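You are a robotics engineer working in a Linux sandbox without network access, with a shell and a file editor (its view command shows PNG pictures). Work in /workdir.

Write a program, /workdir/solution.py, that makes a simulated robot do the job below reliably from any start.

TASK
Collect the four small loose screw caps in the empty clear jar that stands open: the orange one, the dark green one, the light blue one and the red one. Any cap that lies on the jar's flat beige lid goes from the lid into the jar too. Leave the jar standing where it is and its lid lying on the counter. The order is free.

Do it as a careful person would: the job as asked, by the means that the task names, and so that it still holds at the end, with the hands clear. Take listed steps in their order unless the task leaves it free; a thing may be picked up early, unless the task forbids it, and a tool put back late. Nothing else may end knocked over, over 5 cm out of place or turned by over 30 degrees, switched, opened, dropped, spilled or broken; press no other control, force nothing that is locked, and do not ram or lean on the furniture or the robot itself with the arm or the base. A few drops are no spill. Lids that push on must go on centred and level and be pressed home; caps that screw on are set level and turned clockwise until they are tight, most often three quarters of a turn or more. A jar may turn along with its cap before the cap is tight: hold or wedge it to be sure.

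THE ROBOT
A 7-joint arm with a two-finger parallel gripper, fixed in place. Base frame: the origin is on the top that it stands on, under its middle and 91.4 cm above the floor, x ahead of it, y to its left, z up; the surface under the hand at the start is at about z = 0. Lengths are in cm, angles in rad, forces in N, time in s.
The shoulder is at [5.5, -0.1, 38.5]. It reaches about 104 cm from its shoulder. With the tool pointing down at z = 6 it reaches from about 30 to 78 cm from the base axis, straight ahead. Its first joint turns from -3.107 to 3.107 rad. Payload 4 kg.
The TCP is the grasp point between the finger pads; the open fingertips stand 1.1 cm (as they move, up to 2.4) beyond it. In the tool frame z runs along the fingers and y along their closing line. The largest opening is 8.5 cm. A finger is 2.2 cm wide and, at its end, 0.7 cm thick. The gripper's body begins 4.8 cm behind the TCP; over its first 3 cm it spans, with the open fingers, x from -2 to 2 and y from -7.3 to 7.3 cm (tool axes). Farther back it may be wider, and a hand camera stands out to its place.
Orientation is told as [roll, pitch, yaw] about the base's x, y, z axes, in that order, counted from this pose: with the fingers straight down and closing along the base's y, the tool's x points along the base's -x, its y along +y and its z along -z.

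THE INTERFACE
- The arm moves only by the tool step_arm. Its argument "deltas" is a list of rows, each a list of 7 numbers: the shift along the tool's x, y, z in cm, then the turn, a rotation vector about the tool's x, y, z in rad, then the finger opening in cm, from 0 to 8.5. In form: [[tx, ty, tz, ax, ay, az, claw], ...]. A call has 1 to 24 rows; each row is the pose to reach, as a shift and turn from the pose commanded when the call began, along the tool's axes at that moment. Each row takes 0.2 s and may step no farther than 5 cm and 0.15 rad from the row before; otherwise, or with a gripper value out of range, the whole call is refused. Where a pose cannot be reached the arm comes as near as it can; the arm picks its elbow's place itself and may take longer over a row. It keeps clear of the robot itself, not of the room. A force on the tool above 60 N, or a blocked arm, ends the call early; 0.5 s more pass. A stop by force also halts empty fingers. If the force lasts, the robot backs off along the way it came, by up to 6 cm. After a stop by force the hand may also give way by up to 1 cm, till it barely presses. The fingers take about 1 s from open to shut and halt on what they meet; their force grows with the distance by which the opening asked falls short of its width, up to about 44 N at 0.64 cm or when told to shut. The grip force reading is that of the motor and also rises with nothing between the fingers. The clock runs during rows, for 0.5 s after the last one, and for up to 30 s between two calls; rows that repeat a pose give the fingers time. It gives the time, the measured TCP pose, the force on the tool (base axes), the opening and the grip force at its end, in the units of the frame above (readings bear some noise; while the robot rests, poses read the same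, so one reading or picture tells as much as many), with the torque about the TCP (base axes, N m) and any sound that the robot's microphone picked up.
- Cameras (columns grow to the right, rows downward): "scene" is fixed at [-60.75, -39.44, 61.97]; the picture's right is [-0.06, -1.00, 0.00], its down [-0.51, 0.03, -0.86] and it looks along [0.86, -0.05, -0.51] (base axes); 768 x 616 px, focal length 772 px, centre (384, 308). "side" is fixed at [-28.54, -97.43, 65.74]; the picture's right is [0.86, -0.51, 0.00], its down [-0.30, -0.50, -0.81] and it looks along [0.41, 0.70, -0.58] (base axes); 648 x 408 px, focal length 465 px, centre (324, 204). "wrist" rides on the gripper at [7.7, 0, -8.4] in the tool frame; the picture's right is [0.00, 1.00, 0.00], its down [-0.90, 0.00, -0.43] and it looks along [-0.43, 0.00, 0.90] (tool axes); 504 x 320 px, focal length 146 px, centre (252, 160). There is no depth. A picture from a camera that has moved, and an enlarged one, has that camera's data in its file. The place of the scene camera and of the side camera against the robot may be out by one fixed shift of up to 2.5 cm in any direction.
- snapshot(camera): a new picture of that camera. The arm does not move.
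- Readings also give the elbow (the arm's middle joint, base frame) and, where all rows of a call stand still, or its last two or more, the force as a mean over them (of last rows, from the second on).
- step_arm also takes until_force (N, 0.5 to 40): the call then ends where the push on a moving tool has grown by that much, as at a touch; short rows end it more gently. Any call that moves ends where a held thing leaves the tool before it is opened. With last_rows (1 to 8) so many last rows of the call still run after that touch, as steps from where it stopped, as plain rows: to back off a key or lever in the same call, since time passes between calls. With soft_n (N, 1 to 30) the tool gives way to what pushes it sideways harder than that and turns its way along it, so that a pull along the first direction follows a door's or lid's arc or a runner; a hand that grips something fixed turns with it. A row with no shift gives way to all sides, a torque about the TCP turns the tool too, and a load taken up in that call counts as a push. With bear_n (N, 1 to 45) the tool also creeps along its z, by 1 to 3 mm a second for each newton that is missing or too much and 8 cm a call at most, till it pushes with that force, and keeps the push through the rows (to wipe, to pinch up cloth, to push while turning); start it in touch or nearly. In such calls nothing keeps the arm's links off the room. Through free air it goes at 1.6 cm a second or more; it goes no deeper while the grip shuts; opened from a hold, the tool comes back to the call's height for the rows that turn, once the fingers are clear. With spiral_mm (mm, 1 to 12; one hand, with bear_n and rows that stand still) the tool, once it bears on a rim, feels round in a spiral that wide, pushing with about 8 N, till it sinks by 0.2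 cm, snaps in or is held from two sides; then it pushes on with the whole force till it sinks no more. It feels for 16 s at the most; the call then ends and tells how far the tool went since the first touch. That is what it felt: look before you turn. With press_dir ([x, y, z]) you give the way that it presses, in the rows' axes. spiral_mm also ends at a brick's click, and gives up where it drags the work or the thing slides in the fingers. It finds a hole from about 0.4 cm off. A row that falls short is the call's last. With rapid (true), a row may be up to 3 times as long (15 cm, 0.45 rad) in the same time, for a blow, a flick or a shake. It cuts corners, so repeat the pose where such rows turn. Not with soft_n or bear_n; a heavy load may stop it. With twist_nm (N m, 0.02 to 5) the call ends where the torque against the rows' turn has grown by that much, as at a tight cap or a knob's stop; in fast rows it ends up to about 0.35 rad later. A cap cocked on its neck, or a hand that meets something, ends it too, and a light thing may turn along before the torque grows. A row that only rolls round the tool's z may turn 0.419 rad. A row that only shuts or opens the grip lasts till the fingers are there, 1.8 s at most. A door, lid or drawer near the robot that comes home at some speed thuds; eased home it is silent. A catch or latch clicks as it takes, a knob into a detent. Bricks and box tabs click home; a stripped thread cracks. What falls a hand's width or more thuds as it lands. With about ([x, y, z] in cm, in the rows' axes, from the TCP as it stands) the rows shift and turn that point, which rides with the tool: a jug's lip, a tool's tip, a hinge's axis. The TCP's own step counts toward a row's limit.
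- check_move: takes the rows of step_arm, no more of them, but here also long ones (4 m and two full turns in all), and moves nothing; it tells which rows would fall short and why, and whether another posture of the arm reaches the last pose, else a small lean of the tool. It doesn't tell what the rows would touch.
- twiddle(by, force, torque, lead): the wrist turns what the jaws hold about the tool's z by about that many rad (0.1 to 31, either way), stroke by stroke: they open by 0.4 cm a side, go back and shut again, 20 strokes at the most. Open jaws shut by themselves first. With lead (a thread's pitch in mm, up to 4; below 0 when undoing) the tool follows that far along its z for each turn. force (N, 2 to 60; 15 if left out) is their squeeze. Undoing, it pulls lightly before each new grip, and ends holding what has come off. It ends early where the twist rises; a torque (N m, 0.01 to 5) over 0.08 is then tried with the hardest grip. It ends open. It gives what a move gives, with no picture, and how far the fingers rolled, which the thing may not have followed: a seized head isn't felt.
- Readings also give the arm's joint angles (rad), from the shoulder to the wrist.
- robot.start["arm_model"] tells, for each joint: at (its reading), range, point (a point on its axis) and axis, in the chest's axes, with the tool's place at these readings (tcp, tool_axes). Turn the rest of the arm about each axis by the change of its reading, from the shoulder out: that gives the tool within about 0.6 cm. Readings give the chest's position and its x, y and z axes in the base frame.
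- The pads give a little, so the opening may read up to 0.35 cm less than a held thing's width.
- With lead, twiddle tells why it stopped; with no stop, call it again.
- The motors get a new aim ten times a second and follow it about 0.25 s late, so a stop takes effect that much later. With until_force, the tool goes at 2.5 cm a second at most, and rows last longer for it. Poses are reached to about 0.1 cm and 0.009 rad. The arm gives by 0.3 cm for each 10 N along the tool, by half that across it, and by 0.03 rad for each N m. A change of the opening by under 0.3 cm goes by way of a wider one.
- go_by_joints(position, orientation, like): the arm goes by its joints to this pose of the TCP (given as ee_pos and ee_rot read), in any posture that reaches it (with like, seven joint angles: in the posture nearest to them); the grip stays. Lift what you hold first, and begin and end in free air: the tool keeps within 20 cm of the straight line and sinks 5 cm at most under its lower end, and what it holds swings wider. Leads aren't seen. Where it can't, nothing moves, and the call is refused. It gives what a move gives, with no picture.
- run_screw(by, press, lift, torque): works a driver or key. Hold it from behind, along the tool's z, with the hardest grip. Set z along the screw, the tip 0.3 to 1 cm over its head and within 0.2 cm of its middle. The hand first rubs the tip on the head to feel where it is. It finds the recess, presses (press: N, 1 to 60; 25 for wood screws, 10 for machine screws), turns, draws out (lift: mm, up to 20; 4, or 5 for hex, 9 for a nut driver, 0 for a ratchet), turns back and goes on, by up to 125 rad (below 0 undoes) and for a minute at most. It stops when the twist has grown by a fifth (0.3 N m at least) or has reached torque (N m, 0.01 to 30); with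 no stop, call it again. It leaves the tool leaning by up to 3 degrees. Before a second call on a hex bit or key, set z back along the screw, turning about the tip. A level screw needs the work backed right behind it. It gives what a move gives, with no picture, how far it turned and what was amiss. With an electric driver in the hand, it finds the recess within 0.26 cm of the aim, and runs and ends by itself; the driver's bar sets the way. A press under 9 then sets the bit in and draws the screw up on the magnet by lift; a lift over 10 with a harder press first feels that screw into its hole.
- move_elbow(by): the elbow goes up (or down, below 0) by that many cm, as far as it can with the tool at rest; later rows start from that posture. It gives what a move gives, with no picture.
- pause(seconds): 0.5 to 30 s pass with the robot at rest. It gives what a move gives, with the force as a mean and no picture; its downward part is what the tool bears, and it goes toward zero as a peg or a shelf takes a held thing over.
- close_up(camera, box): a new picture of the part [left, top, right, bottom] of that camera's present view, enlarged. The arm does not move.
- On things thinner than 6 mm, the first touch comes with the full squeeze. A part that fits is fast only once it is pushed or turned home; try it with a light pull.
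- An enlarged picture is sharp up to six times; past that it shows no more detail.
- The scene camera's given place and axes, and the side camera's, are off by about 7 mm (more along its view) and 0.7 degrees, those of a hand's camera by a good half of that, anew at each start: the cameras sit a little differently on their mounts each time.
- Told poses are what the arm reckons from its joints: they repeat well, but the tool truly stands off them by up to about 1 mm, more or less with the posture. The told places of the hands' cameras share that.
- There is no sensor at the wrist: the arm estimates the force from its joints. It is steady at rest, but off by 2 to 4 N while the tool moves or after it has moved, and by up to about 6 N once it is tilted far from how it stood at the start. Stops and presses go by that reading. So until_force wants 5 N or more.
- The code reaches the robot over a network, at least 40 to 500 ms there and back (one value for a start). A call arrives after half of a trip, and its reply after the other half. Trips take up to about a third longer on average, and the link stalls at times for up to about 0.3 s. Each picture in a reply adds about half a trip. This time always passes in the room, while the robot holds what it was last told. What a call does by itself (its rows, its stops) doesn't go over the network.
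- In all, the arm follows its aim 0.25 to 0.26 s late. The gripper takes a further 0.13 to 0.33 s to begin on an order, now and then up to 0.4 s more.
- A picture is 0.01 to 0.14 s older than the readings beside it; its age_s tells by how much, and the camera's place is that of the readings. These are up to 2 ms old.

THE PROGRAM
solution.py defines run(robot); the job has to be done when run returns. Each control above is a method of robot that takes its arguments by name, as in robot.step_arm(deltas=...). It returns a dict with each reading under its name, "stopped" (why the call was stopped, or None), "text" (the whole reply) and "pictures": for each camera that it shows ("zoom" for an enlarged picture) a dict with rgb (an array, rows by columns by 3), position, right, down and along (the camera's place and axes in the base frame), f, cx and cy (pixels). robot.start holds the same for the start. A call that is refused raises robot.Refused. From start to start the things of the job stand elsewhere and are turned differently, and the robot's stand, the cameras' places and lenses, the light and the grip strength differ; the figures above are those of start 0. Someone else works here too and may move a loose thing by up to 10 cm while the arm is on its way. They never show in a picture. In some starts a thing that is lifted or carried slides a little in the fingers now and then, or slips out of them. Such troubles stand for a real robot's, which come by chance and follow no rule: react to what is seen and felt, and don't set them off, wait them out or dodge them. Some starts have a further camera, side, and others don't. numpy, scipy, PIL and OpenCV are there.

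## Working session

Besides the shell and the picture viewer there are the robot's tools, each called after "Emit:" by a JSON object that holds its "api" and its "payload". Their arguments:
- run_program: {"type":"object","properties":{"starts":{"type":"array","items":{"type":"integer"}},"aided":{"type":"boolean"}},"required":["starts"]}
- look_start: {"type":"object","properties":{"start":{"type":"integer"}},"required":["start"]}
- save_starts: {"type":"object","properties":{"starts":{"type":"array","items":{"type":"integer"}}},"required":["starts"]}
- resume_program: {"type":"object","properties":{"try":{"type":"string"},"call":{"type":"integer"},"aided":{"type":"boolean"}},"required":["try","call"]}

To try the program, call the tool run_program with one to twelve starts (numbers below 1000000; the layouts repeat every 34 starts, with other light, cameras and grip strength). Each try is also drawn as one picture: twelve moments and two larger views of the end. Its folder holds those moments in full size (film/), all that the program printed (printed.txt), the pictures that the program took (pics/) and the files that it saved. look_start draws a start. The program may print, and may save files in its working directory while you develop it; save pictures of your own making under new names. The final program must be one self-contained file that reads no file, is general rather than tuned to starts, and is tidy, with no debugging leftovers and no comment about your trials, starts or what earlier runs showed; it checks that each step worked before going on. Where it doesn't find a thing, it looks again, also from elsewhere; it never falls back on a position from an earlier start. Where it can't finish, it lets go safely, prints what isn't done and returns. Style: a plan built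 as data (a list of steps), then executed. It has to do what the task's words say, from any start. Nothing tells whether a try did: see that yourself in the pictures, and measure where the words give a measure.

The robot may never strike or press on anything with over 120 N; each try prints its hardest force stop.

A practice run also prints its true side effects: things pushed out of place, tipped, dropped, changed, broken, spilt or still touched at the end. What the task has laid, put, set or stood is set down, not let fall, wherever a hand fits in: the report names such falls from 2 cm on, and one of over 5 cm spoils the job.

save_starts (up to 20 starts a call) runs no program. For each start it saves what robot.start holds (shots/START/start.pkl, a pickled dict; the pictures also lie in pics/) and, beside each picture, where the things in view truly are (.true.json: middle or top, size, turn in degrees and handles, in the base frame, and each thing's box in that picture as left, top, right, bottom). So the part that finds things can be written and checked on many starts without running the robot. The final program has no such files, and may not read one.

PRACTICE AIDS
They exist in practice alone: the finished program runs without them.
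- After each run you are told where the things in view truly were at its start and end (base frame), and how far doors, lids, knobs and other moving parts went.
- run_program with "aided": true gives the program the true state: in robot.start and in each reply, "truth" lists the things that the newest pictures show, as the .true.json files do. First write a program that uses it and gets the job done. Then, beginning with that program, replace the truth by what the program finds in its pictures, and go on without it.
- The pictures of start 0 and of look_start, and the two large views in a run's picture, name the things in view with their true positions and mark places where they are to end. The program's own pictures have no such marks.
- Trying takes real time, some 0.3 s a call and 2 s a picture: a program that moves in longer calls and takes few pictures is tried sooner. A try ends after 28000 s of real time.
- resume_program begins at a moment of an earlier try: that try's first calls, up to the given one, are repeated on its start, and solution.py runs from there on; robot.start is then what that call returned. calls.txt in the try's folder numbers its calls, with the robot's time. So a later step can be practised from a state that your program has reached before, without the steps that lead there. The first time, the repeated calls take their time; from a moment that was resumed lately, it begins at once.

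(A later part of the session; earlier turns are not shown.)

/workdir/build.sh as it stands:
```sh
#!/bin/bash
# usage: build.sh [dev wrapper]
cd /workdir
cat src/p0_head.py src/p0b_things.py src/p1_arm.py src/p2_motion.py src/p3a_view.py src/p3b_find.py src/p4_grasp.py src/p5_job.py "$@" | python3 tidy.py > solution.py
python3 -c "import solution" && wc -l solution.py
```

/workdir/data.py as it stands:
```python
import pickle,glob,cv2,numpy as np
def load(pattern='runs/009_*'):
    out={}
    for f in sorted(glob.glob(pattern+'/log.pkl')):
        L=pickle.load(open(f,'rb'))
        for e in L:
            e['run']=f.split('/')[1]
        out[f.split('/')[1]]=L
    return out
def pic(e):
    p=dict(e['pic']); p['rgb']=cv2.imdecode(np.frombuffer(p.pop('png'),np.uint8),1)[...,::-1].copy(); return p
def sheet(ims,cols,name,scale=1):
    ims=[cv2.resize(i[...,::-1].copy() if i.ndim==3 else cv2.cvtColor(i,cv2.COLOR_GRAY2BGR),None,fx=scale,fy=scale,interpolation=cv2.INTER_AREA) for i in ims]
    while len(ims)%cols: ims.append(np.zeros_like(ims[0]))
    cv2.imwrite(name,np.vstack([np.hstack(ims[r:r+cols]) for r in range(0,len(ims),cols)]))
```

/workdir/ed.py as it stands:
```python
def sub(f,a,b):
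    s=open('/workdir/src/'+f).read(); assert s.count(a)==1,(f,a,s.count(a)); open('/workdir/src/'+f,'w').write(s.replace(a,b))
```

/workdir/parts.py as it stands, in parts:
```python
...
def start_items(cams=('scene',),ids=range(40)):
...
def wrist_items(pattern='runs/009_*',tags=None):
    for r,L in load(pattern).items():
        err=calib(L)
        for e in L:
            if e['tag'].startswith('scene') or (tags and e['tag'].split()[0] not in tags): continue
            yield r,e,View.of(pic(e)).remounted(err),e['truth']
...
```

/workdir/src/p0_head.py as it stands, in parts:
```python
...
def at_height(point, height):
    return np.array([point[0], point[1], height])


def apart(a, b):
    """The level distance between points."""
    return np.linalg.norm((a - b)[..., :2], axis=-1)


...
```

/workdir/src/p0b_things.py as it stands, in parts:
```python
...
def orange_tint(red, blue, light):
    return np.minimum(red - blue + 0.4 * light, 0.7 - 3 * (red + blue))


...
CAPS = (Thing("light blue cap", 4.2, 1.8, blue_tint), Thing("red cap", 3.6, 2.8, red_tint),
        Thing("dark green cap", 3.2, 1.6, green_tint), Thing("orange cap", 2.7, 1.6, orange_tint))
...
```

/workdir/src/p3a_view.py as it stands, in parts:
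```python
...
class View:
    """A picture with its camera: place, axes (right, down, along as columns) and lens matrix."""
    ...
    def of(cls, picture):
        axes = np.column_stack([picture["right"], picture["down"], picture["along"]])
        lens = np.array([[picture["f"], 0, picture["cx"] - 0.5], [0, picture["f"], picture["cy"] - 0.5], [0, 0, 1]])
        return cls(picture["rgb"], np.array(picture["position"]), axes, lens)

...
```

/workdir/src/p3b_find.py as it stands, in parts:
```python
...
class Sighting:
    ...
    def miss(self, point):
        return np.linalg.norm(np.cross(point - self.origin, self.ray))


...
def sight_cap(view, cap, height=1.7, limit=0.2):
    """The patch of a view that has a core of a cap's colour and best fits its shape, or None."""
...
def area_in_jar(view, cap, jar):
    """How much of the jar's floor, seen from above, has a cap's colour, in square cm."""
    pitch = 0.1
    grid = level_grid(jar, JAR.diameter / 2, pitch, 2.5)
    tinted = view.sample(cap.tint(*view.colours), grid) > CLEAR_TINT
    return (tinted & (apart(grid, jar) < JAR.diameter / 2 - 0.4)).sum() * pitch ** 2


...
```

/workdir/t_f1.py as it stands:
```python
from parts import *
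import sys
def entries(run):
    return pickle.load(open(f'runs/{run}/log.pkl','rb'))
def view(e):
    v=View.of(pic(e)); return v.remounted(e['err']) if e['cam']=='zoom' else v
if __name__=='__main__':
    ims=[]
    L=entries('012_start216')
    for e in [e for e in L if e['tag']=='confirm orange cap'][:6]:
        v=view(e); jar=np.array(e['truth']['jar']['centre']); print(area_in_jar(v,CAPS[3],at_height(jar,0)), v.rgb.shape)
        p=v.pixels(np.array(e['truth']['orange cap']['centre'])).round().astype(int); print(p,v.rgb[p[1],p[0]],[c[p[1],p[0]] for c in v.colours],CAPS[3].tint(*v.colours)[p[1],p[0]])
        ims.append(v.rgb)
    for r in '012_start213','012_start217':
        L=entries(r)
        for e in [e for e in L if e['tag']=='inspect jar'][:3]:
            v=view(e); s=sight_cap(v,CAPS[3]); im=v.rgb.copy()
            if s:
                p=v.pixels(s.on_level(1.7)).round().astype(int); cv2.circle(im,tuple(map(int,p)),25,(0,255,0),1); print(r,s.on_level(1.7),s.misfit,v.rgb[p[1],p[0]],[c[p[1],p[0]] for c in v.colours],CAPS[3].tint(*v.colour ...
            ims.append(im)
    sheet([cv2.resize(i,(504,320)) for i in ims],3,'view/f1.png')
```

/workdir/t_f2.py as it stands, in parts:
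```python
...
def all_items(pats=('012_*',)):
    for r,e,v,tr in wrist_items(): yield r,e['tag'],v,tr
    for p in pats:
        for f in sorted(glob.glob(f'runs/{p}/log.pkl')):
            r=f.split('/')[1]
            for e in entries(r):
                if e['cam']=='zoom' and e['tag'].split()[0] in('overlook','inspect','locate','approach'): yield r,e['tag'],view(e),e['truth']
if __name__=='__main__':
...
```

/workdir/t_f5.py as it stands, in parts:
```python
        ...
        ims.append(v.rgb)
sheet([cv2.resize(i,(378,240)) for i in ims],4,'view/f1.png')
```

Emit:
{"api": "run_program", "payload": {"starts": [300,301,302,303,304,305,306,307,308,309,310,311]}}

```text
start 300: the program ran to its end; ended at 146 s after 77 calls; force stops 0; side effects: none; picture: runs/016_start300/film.png
truly, at the start (base frame, cm): orange bottle cap middle [3.0, -32.0, 2.3], turned -90.0 degrees; clear jar middle [1.0, -47.0, 7.9], turned -90.0 degrees; lid middle [3.0, -28.2, 2.3], turned -90.0 degrees; lid middle [-6.0, -37.0, 0.9], turned -90.0 degrees; lid middle [0.0, -59.0, 1.4], turned -90.0 degrees
truly, at the end (base frame, cm): orange bottle cap middle [0.7, -46.5, 5.8], turned -93.0 degrees; clear jar middle [1.0, -47.0, 7.9], turned -90.0 degrees; lid middle [3.8, -47.0, 2.0], turned -90.0 degrees; lid middle [0.9, -46.9, 1.3], turned -89.0 degrees; lid middle [1.4, -46.9, 3.6], turned -93.0 degrees; kitchen scale tare button middle [14.4, -57.5, 1.9], slid to -0.0 (shut 0.0, open 0.2); slice of bread middle [16.9, -72.0, 1.9]; kitchen scale middle [23.0, -52.0, 0.9], turned -90.0 degrees; bread board middle [17.0, -72.0, 0.6], turned -90.0 degrees; lid middle [3.0, -30.0, 0.7], turned -90.0 degrees
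truly, parts that move: kettle lid turns from 0 (shut) to 82 (open) degrees: -0 at the start, -0 to -0 on the way, -0 at the end; kettle switch turns from 0 (shut) to 14 (open) degrees: 0 at the start, 0 to 0 on the way, 0 at the end; kitchen scale tare button slides from 0 (shut) to 2 (open) mm: -0 at the start, -0 to -0 on the way, -0 at the end; toaster cancel button slides from 0 (shut) to 2 (open) mm: -0 at the start, -0 to -0 on the way, -0 at the end; toaster browning dial turns from 0 (shut) to 250 (open) degrees: 100 at the start, 100 to 100 on the way, 100 at the end
All four caps are in the jar.

start 301: the program ran to its end; ended at 146 s after 76 calls; force stops 0; side effects: none; picture: runs/016_start301/film.png
truly, at the start (base frame, cm): orange bottle cap middle [3.0, -37.0, 2.3], turned -90.0 degrees; clear jar middle [1.0, -52.0, 7.9], turned -90.0 degrees; lid middle [3.0, -33.2, 2.3], turned -90.0 degrees; lid middle [-6.0, -42.0, 0.9], turned -90.0 degrees; lid middle [0.0, -64.0, 1.4], turned -90.0 degrees; kettle lid middle [33.0, -28.6, 21.5], turned to -0.0 degrees (shut 0.0, open 82.0); kettle middle [33.0, -31.4, 11.4], turned -90.0 degrees; kettle switch middle [23.3, -33.8, 3.8], turned to 0.0 degrees (shut 0.0, open 14.0); lid middle [41.5, -50.0, 15.4], turned -90.0 degrees; lid middle [3.0, -35.0, 0.8], turned -90.0 degrees; kettle base plug middle [48.8, -19.0, 21.6], turned -90.0 degrees; kettle base middle [33.0, -28.2, 1.2], turned -90.0 degrees; jar of rice middle [41.5, -50.0, 7.9], turned -90.0 degrees; kitchen scale middle [23.0, -57.0, 0.9], turned -90.0 degrees; lid middle [40.0, -8.0, 13.4], turned -90.0 degrees; measuring jug middle [22.0, -5.0, 7.3], turned -70.0 degrees
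truly, at the end (base frame, cm): orange bottle cap middle [0.9, -51.7, 7.4], turned -90.0 degrees; clear jar middle [1.0, -52.0, 7.9], turned -90.0 degrees; lid middle [1.0, -52.0, 5.8], turned -89.0 degrees; lid middle [0.9, -51.7, 1.3], turned -87.0 degrees; lid middle [1.0, -52.0, 3.6], turned -97.0 degrees; kitchen scale tare button middle [14.4, -62.5, 1.9], slid to -0.0 (shut 0.0, open 0.2); slice of bread middle [16.9, -77.0, 1.9]; kitchen scale middle [23.0, -57.0, 0.9], turned -90.0 degrees; bread board middle [17.0, -77.0, 0.6], turned -90.0 degrees; lid middle [3.0, -35.0, 0.7], turned -90.0 degrees; oil bottle middle [39.4, -62.2, 10.9], turned 8.0 degrees
truly, parts that move: kettle lid turns from 0 (shut) to 82 (open) degrees: -0 at the start, -0 to -0 on the way, -0 at the end; kettle switch turns from 0 (shut) to 14 (open) degrees: 0 at the start, 0 to 0 on the way, 0 at the end; kitchen scale tare button slides from 0 (shut) to 2 (open) mm: -0 at the start, -0 to -0 on the way, -0 at the end; toaster cancel button slides from 0 (shut) to 2 (open) mm: -0 at the start, -0 to -0 on the way, -0 at the end; toaster browning dial turns from 0 (shut) to 250 (open) degrees: 100 at the start, 100 to 100 on the way, 100 at the end
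All four caps are in the jar.

start 302: the program ran to its end; ended at 124 s after 77 calls; force stops 0; side effects: none; picture: runs/016_start302/film.png
truly, at the start (base frame, cm): orange bottle cap middle [3.0, -37.0, 2.3], turned -90.0 degrees; clear jar middle [1.0, -52.0, 7.9], turned -90.0 degrees; lid middle [3.0, -33.2, 2.3], turned -90.0 degrees; lid middle [-6.0, -42.0, 0.9], turned -90.0 degrees; lid middle [0.0, -64.0, 1.4], turned -90.0 degrees; lid middle [3.0, -35.0, 0.8], turned -90.0 degrees; kettle lid middle [33.0, -28.6, 21.5], turned to -0.0 degrees (shut 0.0, open 82.0); kitchen scale tare button middle [14.4, -62.5, 1.9], slid to -0.0 (shut 0.0, open 0.2); kettle switch middle [23.3, -33.8, 3.8], turned to 0.0 degrees (shut 0.0, open 14.0); kitchen scale middle [23.0, -57.0, 0.9], turned -90.0 degrees
truly, at the end (base frame, cm): orange bottle cap middle [2.5, -54.3, 1.7], turned -29.0 degrees; clear jar middle [1.0, -52.0, 7.9], turned -90.0 degrees; lid middle [3.4, -50.4, 3.8], turned -54.0 degrees; lid middle [1.7, -50.8, 1.3], turned -87.0 degrees; lid middle [-1.4, -52.8, 2.2], turned -66.0 degrees; kitchen scale tare button middle [14.4, -62.5, 1.9], slid to -0.0 (shut 0.0, open 0.2); slice of bread middle [16.9, -77.0, 1.9]; kitchen scale middle [23.0, -57.0, 0.9], turned -90.0 degrees; bread board middle [17.0, -77.0, 0.6], turned -90.0 degrees; lid middle [3.0, -35.0, 0.7], turned -90.0 degrees
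truly, parts that move: kettle lid turns from 0 (shut) to 82 (open) degrees: -0 at the start, -0 to -0 on the way, -0 at the end; kitchen scale tare button slides from 0 (shut) to 2 (open) mm: -0 at the start, -0 to -0 on the way, -0 at the end; kettle switch turns from 0 (shut) to 14 (open) degrees: 0 at the start, 0 to 0 on the way, 0 at the end; toaster cancel button slides from 0 (shut) to 2 (open) mm: -0 at the start, -0 to -0 on the way, -0 at the end; toaster browning dial turns from 0 (shut) to 250 (open) degrees: 100 at the start, 100 to 100 on the way, 100 at the end; plate drawer slides from 0 (shut) to 450 (open) mm: 0 at the start, 0 to 0 on the way, 0 at the end
All four caps are in the jar.

start 303: the program ran to its end; ended at 128 s after 77 calls; force stops 0; side effects: none; picture: runs/016_start303/film.png
truly, at the start (base frame, cm): orange bottle cap middle [3.0, -37.0, 2.3], turned -90.0 degrees; clear jar middle [1.0, -52.0, 7.9], turned -90.0 degrees; lid middle [3.0, -33.2, 2.3], turned -90.0 degrees; lid middle [-6.0, -42.0, 0.9], turned -90.0 degrees; lid middle [0.0, -64.0, 1.4], turned -90.0 degrees
truly, at the end (base frame, cm): orange bottle cap middle [3.1, -49.9, 3.1], turned 56.0 degrees; clear jar middle [1.0, -52.0, 7.9], turned -90.0 degrees; lid middle [-1.0, -49.7, 3.8], turned -159.0 degrees; lid middle [0.4, -51.2, 1.3], turned -88.0 degrees; lid middle [2.7, -53.8, 2.2], turned -139.0 degrees; kitchen scale tare button middle [14.4, -62.5, 1.9], slid to -0.0 (shut 0.0, open 0.2); slice of bread middle [16.9, -77.0, 1.9]; kitchen scale middle [23.0, -57.0, 0.9], turned -90.0 degrees; bread board middle [17.0, -77.0, 0.6], turned -90.0 degrees; lid middle [3.0, -35.0, 0.7], turned -90.0 degrees; lid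 middle [41.5, -50.0, 15.4], turned -90.0 degrees
truly, parts that move: kettle lid turns from 0 (shut) to 82 (open) degrees: -0 at the start, -0 to -0 on the way, -0 at the end; kettle switch turns from 0 (shut) to 14 (open) degrees: 0 at the start, 0 to 0 on the way, 0 at the end; kitchen scale tare button slides from 0 (shut) to 2 (open) mm: -0 at the start, -0 to -0 on the way, -0 at the end; toaster cancel button slides from 0 (shut) to 2 (open) mm: -0 at the start, -0 to -0 on the way, -0 at the end; toaster browning dial turns from 0 (shut) to 250 (open) degrees: 100 at the start, 100 to 100 on the way, 100 at the end
All four caps are in the jar.

start 304: the program ran to its end; ended at 142 s after 77 calls; force stops 0; side effects: none; picture: runs/016_start304/film.png
truly, at the start (base frame, cm): orange bottle cap middle [3.0, -37.0, 2.3], turned -90.0 degrees; clear jar middle [1.0, -52.0, 7.9], turned -90.0 degrees; lid middle [3.0, -33.2, 2.3], turned -90.0 degrees; lid middle [-6.0, -42.0, 0.9], turned -90.0 degrees; lid middle [0.0, -64.0, 1.4], turned -90.0 degrees
truly, at the end (base frame, cm): orange bottle cap middle [-1.3, -54.1, 1.8], turned 150.0 degrees; clear jar middle [1.0, -52.0, 7.9], turned -90.0 degrees; lid middle [2.5, -54.8, 2.0], turned 28.0 degrees; lid middle [0.9, -51.8, 1.3], turned -88.0 degrees; lid middle [0.7, -49.8, 3.5], turned -98.0 degrees; kitchen scale tare button middle [14.4, -62.5, 1.9], slid to -0.0 (shut 0.0, open 0.2); slice of bread middle [16.9, -77.0, 1.9]; kitchen scale middle [23.0, -57.0, 0.9], turned -90.0 degrees; bread board middle [17.0, -77.0, 0.6], turned -90.0 degrees; lid middle [3.0, -35.0, 0.7], turned -90.0 degrees
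truly, parts that move: kettle lid turns from 0 (shut) to 82 (open) degrees: -0 at the start, -0 to -0 on the way, -0 at the end; kettle switch turns from 0 (shut) to 14 (open) degrees: 0 at the start, 0 to 0 on the way, 0 at the end; kitchen scale tare button slides from 0 (shut) to 2 (open) mm: -0 at the start, -0 to -0 on the way, -0 at the end; toaster cancel button slides from 0 (shut) to 2 (open) mm: -0 at the start, -0 to -0 on the way, -0 at the end; toaster browning dial turns from 0 (shut) to 250 (open) degrees: 100 at the start, 100 to 100 on the way, 100 at the end
All four caps are in the jar.

start 305: the program ran to its end; ended at 147 s after 77 calls; force stops 0; side effects: none; picture: runs/016_start305/film.png
truly, at the start (base frame, cm): orange bottle cap middle [3.0, -37.0, 2.3], turned -90.0 degrees; clear jar middle [1.0, -52.0, 7.9], turned -90.0 degrees; lid middle [3.0, -33.2, 2.3], turned -90.0 degrees; lid middle [-6.0, -42.0, 0.9], turned -90.0 degrees; lid middle [0.0, -64.0, 1.4], turned -90.0 degrees
truly, at the end (base frame, cm): orange bottle cap middle [1.6, -55.3, 1.7], turned 9.0 degrees; clear jar middle [1.0, -52.0, 7.9], turned -90.0 degrees; lid middle [1.1, -51.8, 3.8], turned -89.0 degrees; lid middle [1.9, -52.3, 1.3], turned -89.0 degrees; lid middle [-1.3, -50.8, 2.2], turned -118.0 degrees; kitchen scale tare button middle [14.4, -62.5, 1.9], slid to -0.0 (shut 0.0, open 0.2); slice of bread middle [16.9, -77.0, 1.9]; kitchen scale middle [23.0, -57.0, 0.9], turned -90.0 degrees; bread board middle [17.0, -77.0, 0.6], turned -90.0 degrees; lid middle [3.0, -35.0, 0.7], turned -90.0 degrees; lid middle [41.5, -50.0, 15.4], turned -90.0 degrees
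truly, parts that move: kettle lid turns from 0 (shut) to 82 (open) degrees: -0 at the start, -0 to -0 on the way, -0 at the end; kettle switch turns from 0 (shut) to 14 (open) degrees: 0 at the start, 0 to 0 on the way, 0 at the end; kitchen scale tare button slides from 0 (shut) to 2 (open) mm: -0 at the start, -0 to -0 on the way, -0 at the end; toaster cancel button slides from 0 (shut) to 2 (open) mm: -0 at the start, -0 to -0 on the way, -0 at the end; toaster browning dial turns from 0 (shut) to 250 (open) degrees: 100 at the start, 100 to 100 on the way, 100 at the end
All four caps are in the jar.

start 306: the program ran to its end; ended at 153 s after 77 calls; force stops 0; side effects: none; picture: runs/016_start306/film.png
truly, at the start (base frame, cm): orange bottle cap middle [3.0, -37.0, 2.3], turned -90.0 degrees; clear jar middle [1.0, -52.0, 7.9], turned -90.0 degrees; lid middle [3.0, -33.2, 2.3], turned -90.0 degrees; lid middle [-6.0, -42.0, 0.9], turned -90.0 degrees; lid middle [0.0, -64.0, 1.4], turned -90.0 degrees; lid middle [3.0, -35.0, 0.8], turned -90.0 degrees
truly, at the end (base frame, cm): orange bottle cap middle [1.0, -51.9, 7.4], turned -103.0 degrees; clear jar middle [1.0, -52.0, 7.9], turned -90.0 degrees; lid middle [1.0, -51.9, 5.8], turned -85.0 degrees; lid middle [1.0, -51.9, 1.3], turned -88.0 degrees; lid middle [0.9, -52.0, 3.6], turned -94.0 degrees; kitchen scale tare button middle [14.4, -62.5, 1.9], slid to -0.0 (shut 0.0, open 0.2); slice of bread middle [16.9, -77.0, 1.9]; kitchen scale middle [23.0, -57.0, 0.9], turned -90.0 degrees; bread board middle [17.0, -77.0, 0.6], turned -90.0 degrees; lid middle [3.0, -35.0, 0.7], turned -90.0 degrees; lid middle [41.5, -50.0, 15.4], turned -90.0 degrees
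truly, parts that move: kettle lid turns from 0 (shut) to 82 (open) degrees: -0 at the start, -0 to -0 on the way, -0 at the end; kettle switch turns from 0 (shut) to 14 (open) degrees: 0 at the start, 0 to 0 on the way, 0 at the end; kitchen scale tare button slides from 0 (shut) to 2 (open) mm: -0 at the start, -0 to -0 on the way, -0 at the end; toaster cancel button slides from 0 (shut) to 2 (open) mm: -0 at the start, -0 to -0 on the way, -0 at the end; toaster browning dial turns from 0 (shut) to 250 (open) degrees: 100 at the start, 100 to 100 on the way, 100 at the end
All four caps are in the jar.

start 307: the program ran to its end; ended at 132 s after 77 calls; force stops 0; side effects: none; picture: runs/016_start307/film.png
truly, at the start (base frame, cm): orange bottle cap middle [3.0, -32.0, 2.3], turned -90.0 degrees; clear jar middle [1.0, -47.0, 7.9], turned -90.0 degrees; lid middle [3.0, -28.2, 2.3], turned -90.0 degrees; lid middle [-6.0, -37.0, 0.9], turned -90.0 degrees; lid middle [0.0, -59.0, 1.4], turned -90.0 degrees; kettle lid middle [33.0, -23.6, 21.5], turned to -0.0 degrees (shut 0.0, open 82.0); lid middle [3.0, -30.0, 0.8], turned -90.0 degrees; kettle switch middle [23.3, -28.8, 3.8], turned to 0.0 degrees (shut 0.0, open 14.0)
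truly, at the end (base frame, cm): orange bottle cap middle [1.0, -47.1, 7.4], turned -94.0 degrees; clear jar middle [1.0, -47.0, 7.9], turned -90.0 degrees; lid middle [1.1, -47.0, 5.8], turned -89.0 degrees; lid middle [0.9, -47.0, 1.3], turned -89.0 degrees; lid middle [1.0, -47.0, 3.6], turned -97.0 degrees; kitchen scale tare button middle [14.4, -57.5, 1.9], slid to -0.0 (shut 0.0, open 0.2); slice of bread middle [16.9, -72.0, 1.9]; kitchen scale middle [23.0, -52.0, 0.9], turned -90.0 degrees; bread board middle [17.0, -72.0, 0.6], turned -90.0 degrees; lid middle [3.0, -30.0, 0.7], turned -90.0 degrees
truly, parts that move: kettle lid turns from 0 (shut) to 82 (open) degrees: -0 at the start, -0 to -0 on the way, -0 at the end; kettle switch turns from 0 (shut) to 14 (open) degrees: 0 at the start, 0 to 0 on the way, 0 at the end; kitchen scale tare button slides from 0 (shut) to 2 (open) mm: -0 at the start, -0 to -0 on the way, -0 at the end; toaster cancel button slides from 0 (shut) to 2 (open) mm: -0 at the start, -0 to -0 on the way, -0 at the end; toaster browning dial turns from 0 (shut) to 250 (open) degrees: 100 at the start, 100 to 100 on the way, 100 at the end
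All four caps are in the jar.

start 308: the program ran to its end; ended at 196 s after 124 calls; force stops 0; side effects: none; picture: runs/016_start308/film.png
truly, at the start (base frame, cm): orange bottle cap middle [3.0, -37.0, 2.3], turned -90.0 degrees; clear jar middle [1.0, -52.0, 7.9], turned -90.0 degrees; lid middle [3.0, -33.2, 2.3], turned -90.0 degrees; lid middle [-6.0, -42.0, 0.9], turned -90.0 degrees; lid middle [0.0, -64.0, 1.4], turned -90.0 degrees; lid middle [3.0, -35.0, 0.8], turned -90.0 degrees
truly, at the end (base frame, cm): orange bottle cap middle [-1.9, -52.0, 2.8], turned -100.0 degrees; clear jar middle [1.0, -52.0, 7.9], turned -90.0 degrees; lid middle [2.2, -51.9, 5.8], turned -91.0 degrees; lid middle [1.0, -52.0, 1.3], turned -88.0 degrees; lid middle [1.3, -52.1, 3.6], turned -95.0 degrees; kitchen scale tare button middle [14.4, -62.5, 1.9], slid to -0.0 (shut 0.0, open 0.2); slice of bread middle [16.9, -77.0, 1.9]; kitchen scale middle [23.0, -57.0, 0.9], turned -90.0 degrees; bread board middle [17.0, -77.0, 0.6], turned -90.0 degrees; lid middle [3.0, -35.0, 0.7], turned -90.0 degrees; lid middle [41.5, -50.0, 15.4], turned -90.0 degrees
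truly, parts that move: kettle lid turns from 0 (shut) to 82 (open) degrees: -0 at the start, -0 to -0 on the way, -0 at the end; kettle switch turns from 0 (shut) to 14 (open) degrees: 0 at the start, 0 to 0 on the way, 0 at the end; kitchen scale tare button slides from 0 (shut) to 2 (open) mm: -0 at the start, -0 to -0 on the way, -0 at the end; toaster cancel button slides from 0 (shut) to 2 (open) mm: -0 at the start, -0 to -0 on the way, -0 at the end; toaster browning dial turns from 0 (shut) to 250 (open) degrees: 100 at the start, 100 to 100 on the way, 100 at the end; plate drawer slides from 0 (shut) to 450 (open) mm: 0 at the start, 0 to 0 on the way, 0 at the end
confirm orange cap: it does not show in the jar
The orange cap went in at the jar's mouth and shows nowhere, so it is taken to be in the jar.
All four caps are in the jar.

start 309: the program ran to its end; ended at 142 s after 76 calls; force stops 0; side effects: none; picture: runs/016_start309/film.png
truly, at the start (base frame, cm): orange bottle cap middle [3.0, -32.0, 2.3], turned -90.0 degrees; clear jar middle [1.0, -47.0, 7.9], turned -90.0 degrees; lid middle [3.0, -28.2, 2.3], turned -90.0 degrees; lid middle [-6.0, -37.0, 0.9], turned -90.0 degrees; lid middle [0.0, -59.0, 1.4], turned -90.0 degrees; kettle lid middle [33.0, -23.6, 21.5], turned to -0.0 degrees (shut 0.0, open 82.0); kettle middle [33.0, -26.4, 11.4], turned -90.0 degrees; kettle switch middle [23.3, -28.8, 3.8], turned to 0.0 degrees (shut 0.0, open 14.0); lid middle [41.5, -45.0, 15.4], turned -90.0 degrees; lid middle [3.0, -30.0, 0.8], turned -90.0 degrees; kettle base plug middle [48.8, -14.0, 21.6], turned -90.0 degrees; jar of rice middle [41.5, -45.0, 7.9], turned -90.0 degrees; kitchen scale middle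 [23.0, -52.0, 0.9], turned -90.0 degrees; kettle base middle [33.0, -23.2, 1.2], turned -90.0 degrees; kitchen scale tare button middle [14.4, -57.5, 1.9], slid to -0.0 (shut 0.0, open 0.2); oil bottle middle [41.1, -54.8, 10.9], turned -14.0 degrees
truly, at the end (base frame, cm): orange bottle cap middle [1.1, -46.9, 7.4], turned -98.0 degrees; clear jar middle [1.0, -47.0, 7.9], turned -90.0 degrees; lid middle [1.0, -47.0, 5.8], turned -90.0 degrees; lid middle [0.9, -46.9, 1.3], turned -89.0 degrees; lid middle [1.0, -46.9, 3.6], turned -96.0 degrees; kitchen scale tare button middle [14.4, -57.5, 1.9], slid to -0.0 (shut 0.0, open 0.2); slice of bread middle [16.9, -72.0, 1.9]; kitchen scale middle [23.0, -52.0, 0.9], turned -90.0 degrees; bread board middle [17.0, -72.0, 0.6], turned -90.0 degrees; lid middle [3.1, -29.9, 0.7], turned -90.0 degrees
truly, parts that move: kettle lid turns from 0 (shut) to 82 (open) degrees: -0 at the start, -0 to -0 on the way, -0 at the end; kettle switch turns from 0 (shut) to 14 (open) degrees: 0 at the start, 0 to 0 on the way, 0 at the end; kitchen scale tare button slides from 0 (shut) to 2 (open) mm: -0 at the start, -0 to -0 on the way, -0 at the end; toaster cancel button slides from 0 (shut) to 2 (open) mm: -0 at the start, -0 to -0 on the way, -0 at the end; toaster browning dial turns from 0 (shut) to 250 (open) degrees: 100 at the start, 100 to 100 on the way, 100 at the end; plate drawer slides from 0 (shut) to 450 (open) mm: 0 at the start, 0 to 0 on the way, 0 at the end
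All four caps are in the jar.

start 310: the program ran to its end; ended at 139 s after 77 calls; force stops 0; side effects: none; picture: runs/016_start310/film.png
truly, at the start (base frame, cm): orange bottle cap middle [3.0, -32.0, 2.3], turned -90.0 degrees; clear jar middle [1.0, -47.0, 7.9], turned -90.0 degrees; lid middle [3.0, -28.2, 2.3], turned -90.0 degrees; lid middle [-6.0, -37.0, 0.9], turned -90.0 degrees; lid middle [0.0, -59.0, 1.4], turned -90.0 degrees; lid middle [3.0, -30.0, 0.8], turned -90.0 degrees; kettle lid middle [33.1, -23.5, 21.5], turned to -0.0 degrees (shut 0.0, open 82.0)
truly, at the end (base frame, cm): orange bottle cap middle [0.8, -46.6, 7.4], turned -93.0 degrees; clear jar middle [1.0, -47.0, 7.9], turned -90.0 degrees; lid middle [1.1, -46.9, 5.8], turned -91.0 degrees; lid middle [1.0, -47.1, 1.3], turned -89.0 degrees; lid middle [1.2, -47.2, 3.6], turned -94.0 degrees; kitchen scale tare button middle [14.4, -57.5, 1.9], slid to -0.0 (shut 0.0, open 0.2); slice of bread middle [16.9, -72.0, 1.9]; kitchen scale middle [23.0, -52.0, 0.9], turned -90.0 degrees; bread board middle [17.0, -72.0, 0.6], turned -90.0 degrees; lid middle [3.0, -30.0, 0.7], turned -90.0 degrees; lid middle [41.5, -45.0, 15.4], turned -90.0 degrees
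truly, parts that move: kettle lid turns from 0 (shut) to 82 (open) degrees: -0 at the start, -0 to -0 on the way, -0 at the end; kettle switch turns from 0 (shut) to 14 (open) degrees: 0 at the start, 0 to 0 on the way, 0 at the end; kitchen scale tare button slides from 0 (shut) to 2 (open) mm: -0 at the start, -0 to -0 on the way, -0 at the end; toaster cancel button slides from 0 (shut) to 2 (open) mm: -0 at the start, -0 to -0 on the way, -0 at the end; toaster browning dial turns from 0 (shut) to 250 (open) degrees: 100 at the start, 100 to 100 on the way, 100 at the end; plate drawer slides from 0 (shut) to 450 (open) mm: 0 at the start, 0 to 0 on the way, 0 at the end
All four caps are in the jar.

start 311: the program ran to its end; ended at 150 s after 77 calls; force stops 0; side effects: none; picture: runs/016_start311/film.png
truly, at the start (base frame, cm): orange bottle cap middle [3.0, -32.0, 2.3], turned -90.0 degrees; clear jar middle [1.0, -47.0, 7.9], turned -90.0 degrees; lid middle [3.0, -28.2, 2.3], turned -90.0 degrees; lid middle [-6.0, -37.0, 0.9], turned -90.0 degrees; lid middle [0.0, -59.0, 1.4], turned -90.0 degrees; kettle lid middle [33.0, -23.6, 21.5], turned to -0.0 degrees (shut 0.0, open 82.0); lid middle [41.5, -45.0, 15.4], turned -90.0 degrees; kettle switch middle [23.3, -28.8, 3.8], turned to 0.0 degrees (shut 0.0, open 14.0); kettle middle [33.0, -26.4, 11.4], turned -90.0 degrees; lid middle [3.0, -30.0, 0.8], turned -90.0 degrees; kitchen scale tare button middle [14.4, -57.5, 1.9], slid to -0.0 (shut 0.0, open 0.2); kitchen scale middle [23.0, -52.0, 0.9], turned -90.0 degrees; jar of rice middle [41.5, -45.0, 7.9], turned -90.0 degrees; oil bottle middle [43.8, -54.8, 10.9], turned 92.0 degrees
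truly, at the end (base frame, cm): orange bottle cap middle [1.0, -47.0, 7.4], turned -91.0 degrees; clear jar middle [1.0, -47.0, 7.9], turned -90.0 degrees; lid middle [1.1, -46.9, 5.8], turned -86.0 degrees; lid middle [0.8, -47.0, 1.3], turned -88.0 degrees; lid middle [0.8, -47.0, 3.6], turned -94.0 degrees; kitchen scale tare button middle [14.4, -57.5, 1.9], slid to -0.0 (shut 0.0, open 0.2); slice of bread middle [16.9, -72.0, 1.9]; kitchen scale middle [23.0, -52.0, 0.9], turned -90.0 degrees; bread board middle [17.0, -72.0, 0.6], turned -90.0 degrees; lid middle [3.0, -30.0, 0.7], turned -90.0 degrees; lid middle [41.5, -45.0, 15.4], turned -90.0 degrees
truly, parts that move: kettle lid turns from 0 (shut) to 82 (open) degrees: -0 at the start, -0 to -0 on the way, -0 at the end; kettle switch turns from 0 (shut) to 14 (open) degrees: 0 at the start, 0 to 0 on the way, 0 at the end; kitchen scale tare button slides from 0 (shut) to 2 (open) mm: -0 at the start, -0 to -0 on the way, -0 at the end; toaster cancel button slides from 0 (shut) to 2 (open) mm: -0 at the start, -0 to -0 on the way, -0 at the end; toaster browning dial turns from 0 (shut) to 250 (open) degrees: 100 at the start, 100 to 100 on the way, 100 at the end
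All four caps are in the jar.
```

```bash
cd /workdir; ls runs/016_start308/pics | grep -v json | tr '\n' ' '; python3 - <<'EOF'
from parts import *
fs=sorted(glob.glob('runs/016_start308/pics/*zoom*.json'))
ims=[]
for f in fs:
    j=json.load(open(f))
    if j.get('f',0)>400 or j.get('focal_length',0)>400:
        ims.append(cv2.imread(f.replace('.json','.png'))[...,::-1])
print(len(ims), list(j.keys()))
sheet(ims[3:9],3,'view/f1.png')
EOF
```

```text
000_scene.png 000_side.png 000_wrist.png 002_scene.png 003_side.png 005_zoom.png 008_zoom.png 010_zoom.png 014_zoom.png 017_zoom.png 023_zoom.png 031_zoom.png 035_zoom.png 038_zoom.png 044_zoom.png 050_zoom.png 054_zoom.png 057_zoom.png 063_zoom.png 069_zoom.png 073_zoom.png 076_zoom.png 082_zoom.png 088_zoom.png 090_zoom.png 092_zoom.png 095_zoom.png 097_zoom.png 099_scene.png 100_side.png 102_zoom.png 104_zoom.png 107_zoom.png 108_scene.png 109_side.png 111_zoom.png 113_zoom.png 116_zoom.png 118_zoom.png 120_zoom.png 123_zoom.png 125_zoom.png 127_zoom.png 130_zoom.png 132_zoom.png 134_zoom.png 136_zoom.png 138_zoom.png 141_zoom.png 143_zoom.png 145_zoom.png 148_zoom.png 13 ['position', 'right', 'down', 'along', 'f', 'cx', 'cy', 'age_s']
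```

View /workdir/view/f1.png

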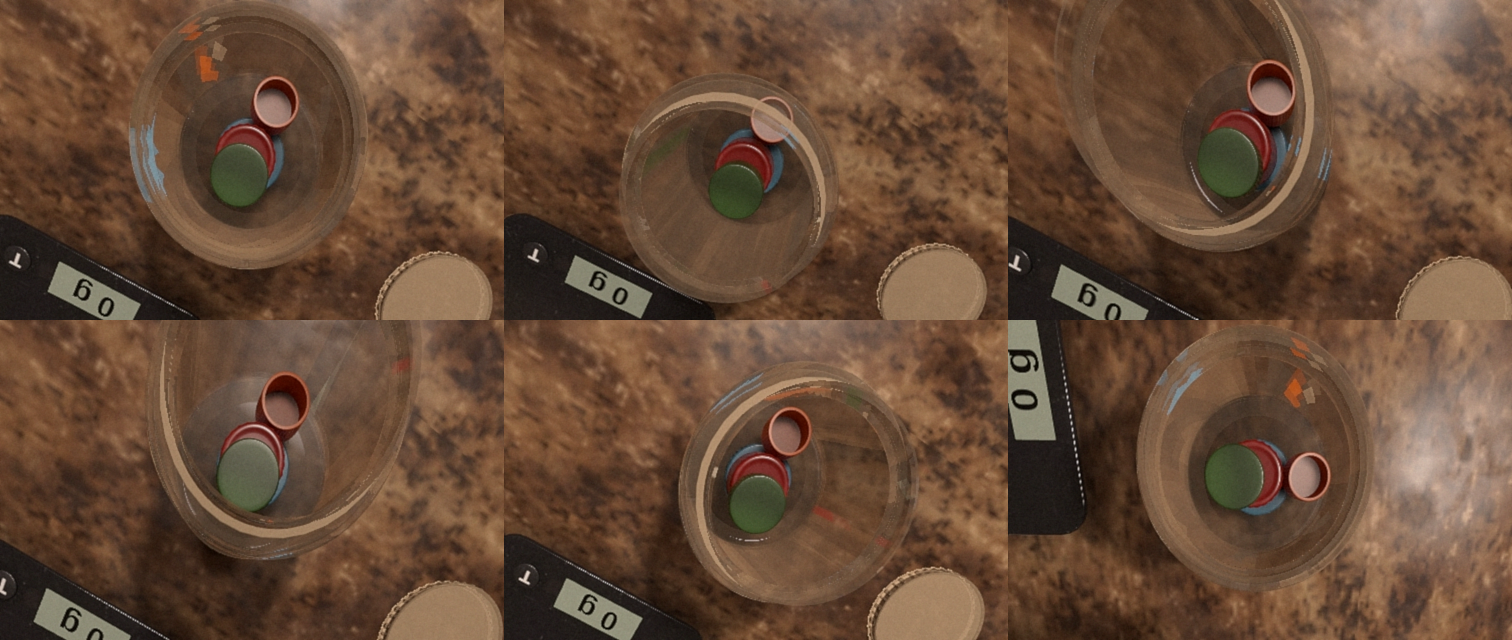

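```bash
cd /workdir; cat > t_or.py <<'EOF'
from t_f2 import *
V={'old':orange_tint,
 'b2':lambda r,b,l:np.minimum(r-b+.4*l,-2*b),
 'b25':lambda r,b,l:np.minimum(r-b+.4*l,-2.5*b),
 'mix':lambda r,b,l:np.minimum(r-b+.4*l,.5-r-2.5*b),
 'mix2':lambda r,b,l:np.minimum(r-b+.4*l,.3-.5*r-2.5*b),
 'mix3':lambda r,b,l:np.minimum(r-b+.3*l,.2-.3*r-2.5*b)}
O={k:replace(CAPS[3],tint=f) for k,f in V.items()}
T=defaultdict(list);F=defaultdict(list);N=defaultdict(Counter);U=defaultdict(list)
def injar(r,tag,v,tr):
    jar=at_height(np.array(tr['jar']['centre']),0); o=tr['orange cap']; inj=apart(np.array(o['centre']),jar)<4.8
    for k,c in O.items():
        a=area_in_jar(v,c,jar)
        (F if not inj else U if o['tilt']>140 else T)[k].append(a)
def far(r,tag,v,tr):
    jar=np.array(tr['jar']['centre']); p=np.array(tr['orange cap']['centre']); out=apart(p,jar)>4.8
    seen=sil(v,CAPS[3],p).sum()>60
    for k,c in O.items():
        s=sight_cap(v,c)
        if s is not None and s.miss(p)>(1.2 if out else 3): N[k]['false']+=1
        elif out and seen: N[k]['hit' if s else 'none']+=1
for r,e,v,tr in wrist_items():
    if e['tag'].startswith('check'): injar(r,e['tag'],v,tr)
    if e['tag'].split()[0] in('survey','end') or e['tag']=='near orange cap': far(r,e['tag'],v,tr)
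for f in sorted(glob.glob('runs/01[2-5]_*/log.pkl')):
    r=f.split('/')[1]
    for e in entries(r):
        if e['cam']!='zoom': continue
        t=e['tag'].split()[0]
        if t in('confirm','jardata'): injar(r,t,view(e),e['truth'])
        if t in('overlook','inspect'): far(r,t,view(e),e['truth'])
for k in O: print(k,dict(N[k]),'true',np.percentile(T[k],[0,10,50]),'false',np.sort(F[k])[-4:],len(F[k]),'\n    upside',np.array(U[k]))
for f in sorted(glob.glob('runs/016_start308/pics/*zoom*.json'))[:]:
    j=json.load(open(f))
    if j['f']>400 and f[-13:-10]>='082' and f[-13:-10]<'099':
        v=View.of({**j,'rgb':cv2.imread(f.replace('.json','.png'))[...,::-1].copy()}); print(f[-13:-10],{k:round(float(area_in_jar(v,c,np.array([1,-52,0.]))),2) for k,c in O.items()})
for cam in 'scene','side':
    N=defaultdict(Counter)
    for i,cam,v,tr in start_items((cam,)):
        for k,c in O.items():
            s=sight_cap(v,c); N[k]['none' if s is None else 'ok' if s.miss(np.array(tr['orange cap']['centre']))<3.5 else 'false']+=1
    print(cam,{k:dict(n) for k,n in N.items()})
EOF
time python3 t_or.py
```

```text
old {'hit': 291, 'none': 5, 'false': 1} true [1.48 1.98 4.54] false [0.23 0.24 0.25 0.26] 169 
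    upside [0.55 0.   0.   0.07 0.13 0.39 0.08 0.5  0.67 0.7  0.   0.33 0.   0.3  0.01 1.29 0.08 1.29 0.   0.46]
b2 {'hit': 289, 'none': 7, 'false': 1} true [0.04 1.86 4.82] false [0.29 0.33 0.72 1.23] 169 
    upside [0.94 0.33 0.07 0.2  1.08 1.19 0.07 1.31 0.75 0.77 0.06 0.89 0.   1.24 0.72 2.16 0.19 4.22 0.   0.4 ]
b25 {'hit': 289, 'none': 7, 'false': 1} true [0.09 1.99 4.89] false [0.54 0.73 1.15 1.79] 169 
    upside [1.11 0.37 0.08 0.28 1.14 1.21 0.08 1.46 0.75 0.77 0.15 1.01 0.   1.28 0.9  2.27 0.24 4.46 0.   0.46]
mix {'hit': 291, 'none': 5, 'false': 1} true [1.78 2.23 4.99] false [0.23 0.24 0.25 0.26] 169 
    upside [1.29 0.25 0.07 0.26 1.04 1.31 0.18 1.73 0.75 0.77 0.36 1.11 0.   1.3  1.22 2.56 0.1  5.08 0.   0.46]
mix2 {'hit': 291, 'none': 5, 'false': 1} true [1.75 2.18 4.99] false [0.25 0.26 0.29 0.38] 169 
    upside [1.37 0.38 0.11 0.28 1.14 1.34 0.14 1.71 0.75 0.77 0.32 1.1  0.   1.36 1.21 2.56 0.17 5.08 0.   0.46]
mix3 {'hit': 291, 'none': 5, 'false': 1} true [1.14 2.18 5.02] false [0.38 0.4  0.41 0.89] 169 
    upside [1.46 0.38 0.17 0.29 1.16 1.42 0.16 1.69 0.9  0.96 0.27 1.1  0.01 1.4  1.27 2.66 0.23 5.19 0.   0.51]
088 {'old': 0.07, 'b2': 0.74, 'b25': 0.76, 'mix': 0.68, 'mix2': 0.76, 'mix3': 0.77}
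090 {'old': 0.02, 'b2': 0.16, 'b25': 0.21, 'mix': 0.1, 'mix2': 0.15, 'mix3': 0.31}
092 {'old': 0.08, 'b2': 0.97, 'b25': 1.04, 'mix': 0.94, 'mix2': 1.05, 'mix3': 1.09}
095 {'old': 0.04, 'b2': 1.1, 'b25': 1.14, 'mix': 0.96, 'mix2': 1.13, 'mix3': 1.14}
097 {'old': 0.3, 'b2': 1.21, 'b25': 1.38, 'mix': 1.27, 'mix2': 1.29, 'mix3': 1.32}
scene {'old': {'ok': 40}, 'b2': {'ok': 40}, 'b25': {'ok': 40}, 'mix': {'ok': 40}, 'mix2': {'ok': 40}, 'mix3': {'ok': 40}}
side {'old': {'ok': 39, 'none': 1}, 'b2': {'ok': 38, 'none': 2}, 'b25': {'ok': 38, 'none': 2}, 'mix': {'ok': 39, 'none': 1}, 'mix2': {'ok': 39, 'none': 1}, 'mix3': {'ok': 39, 'none': 1}}
real	0m17.081s
user	0m18.681s
sys	0m2.756s
```

```bash
cd /workdir; python3 - <<'EOF'
from ed import sub
sub('p0b_things.py','0.7 - 3 * (red + blue))','0.5 - red - 2.5 * blue)')
EOF
./build.sh; cp solution.py good_v2.py; md5sum solution.py
```

```text
861 solution.py
043b3ce409170dc144707b09672802c6  solution.py
```

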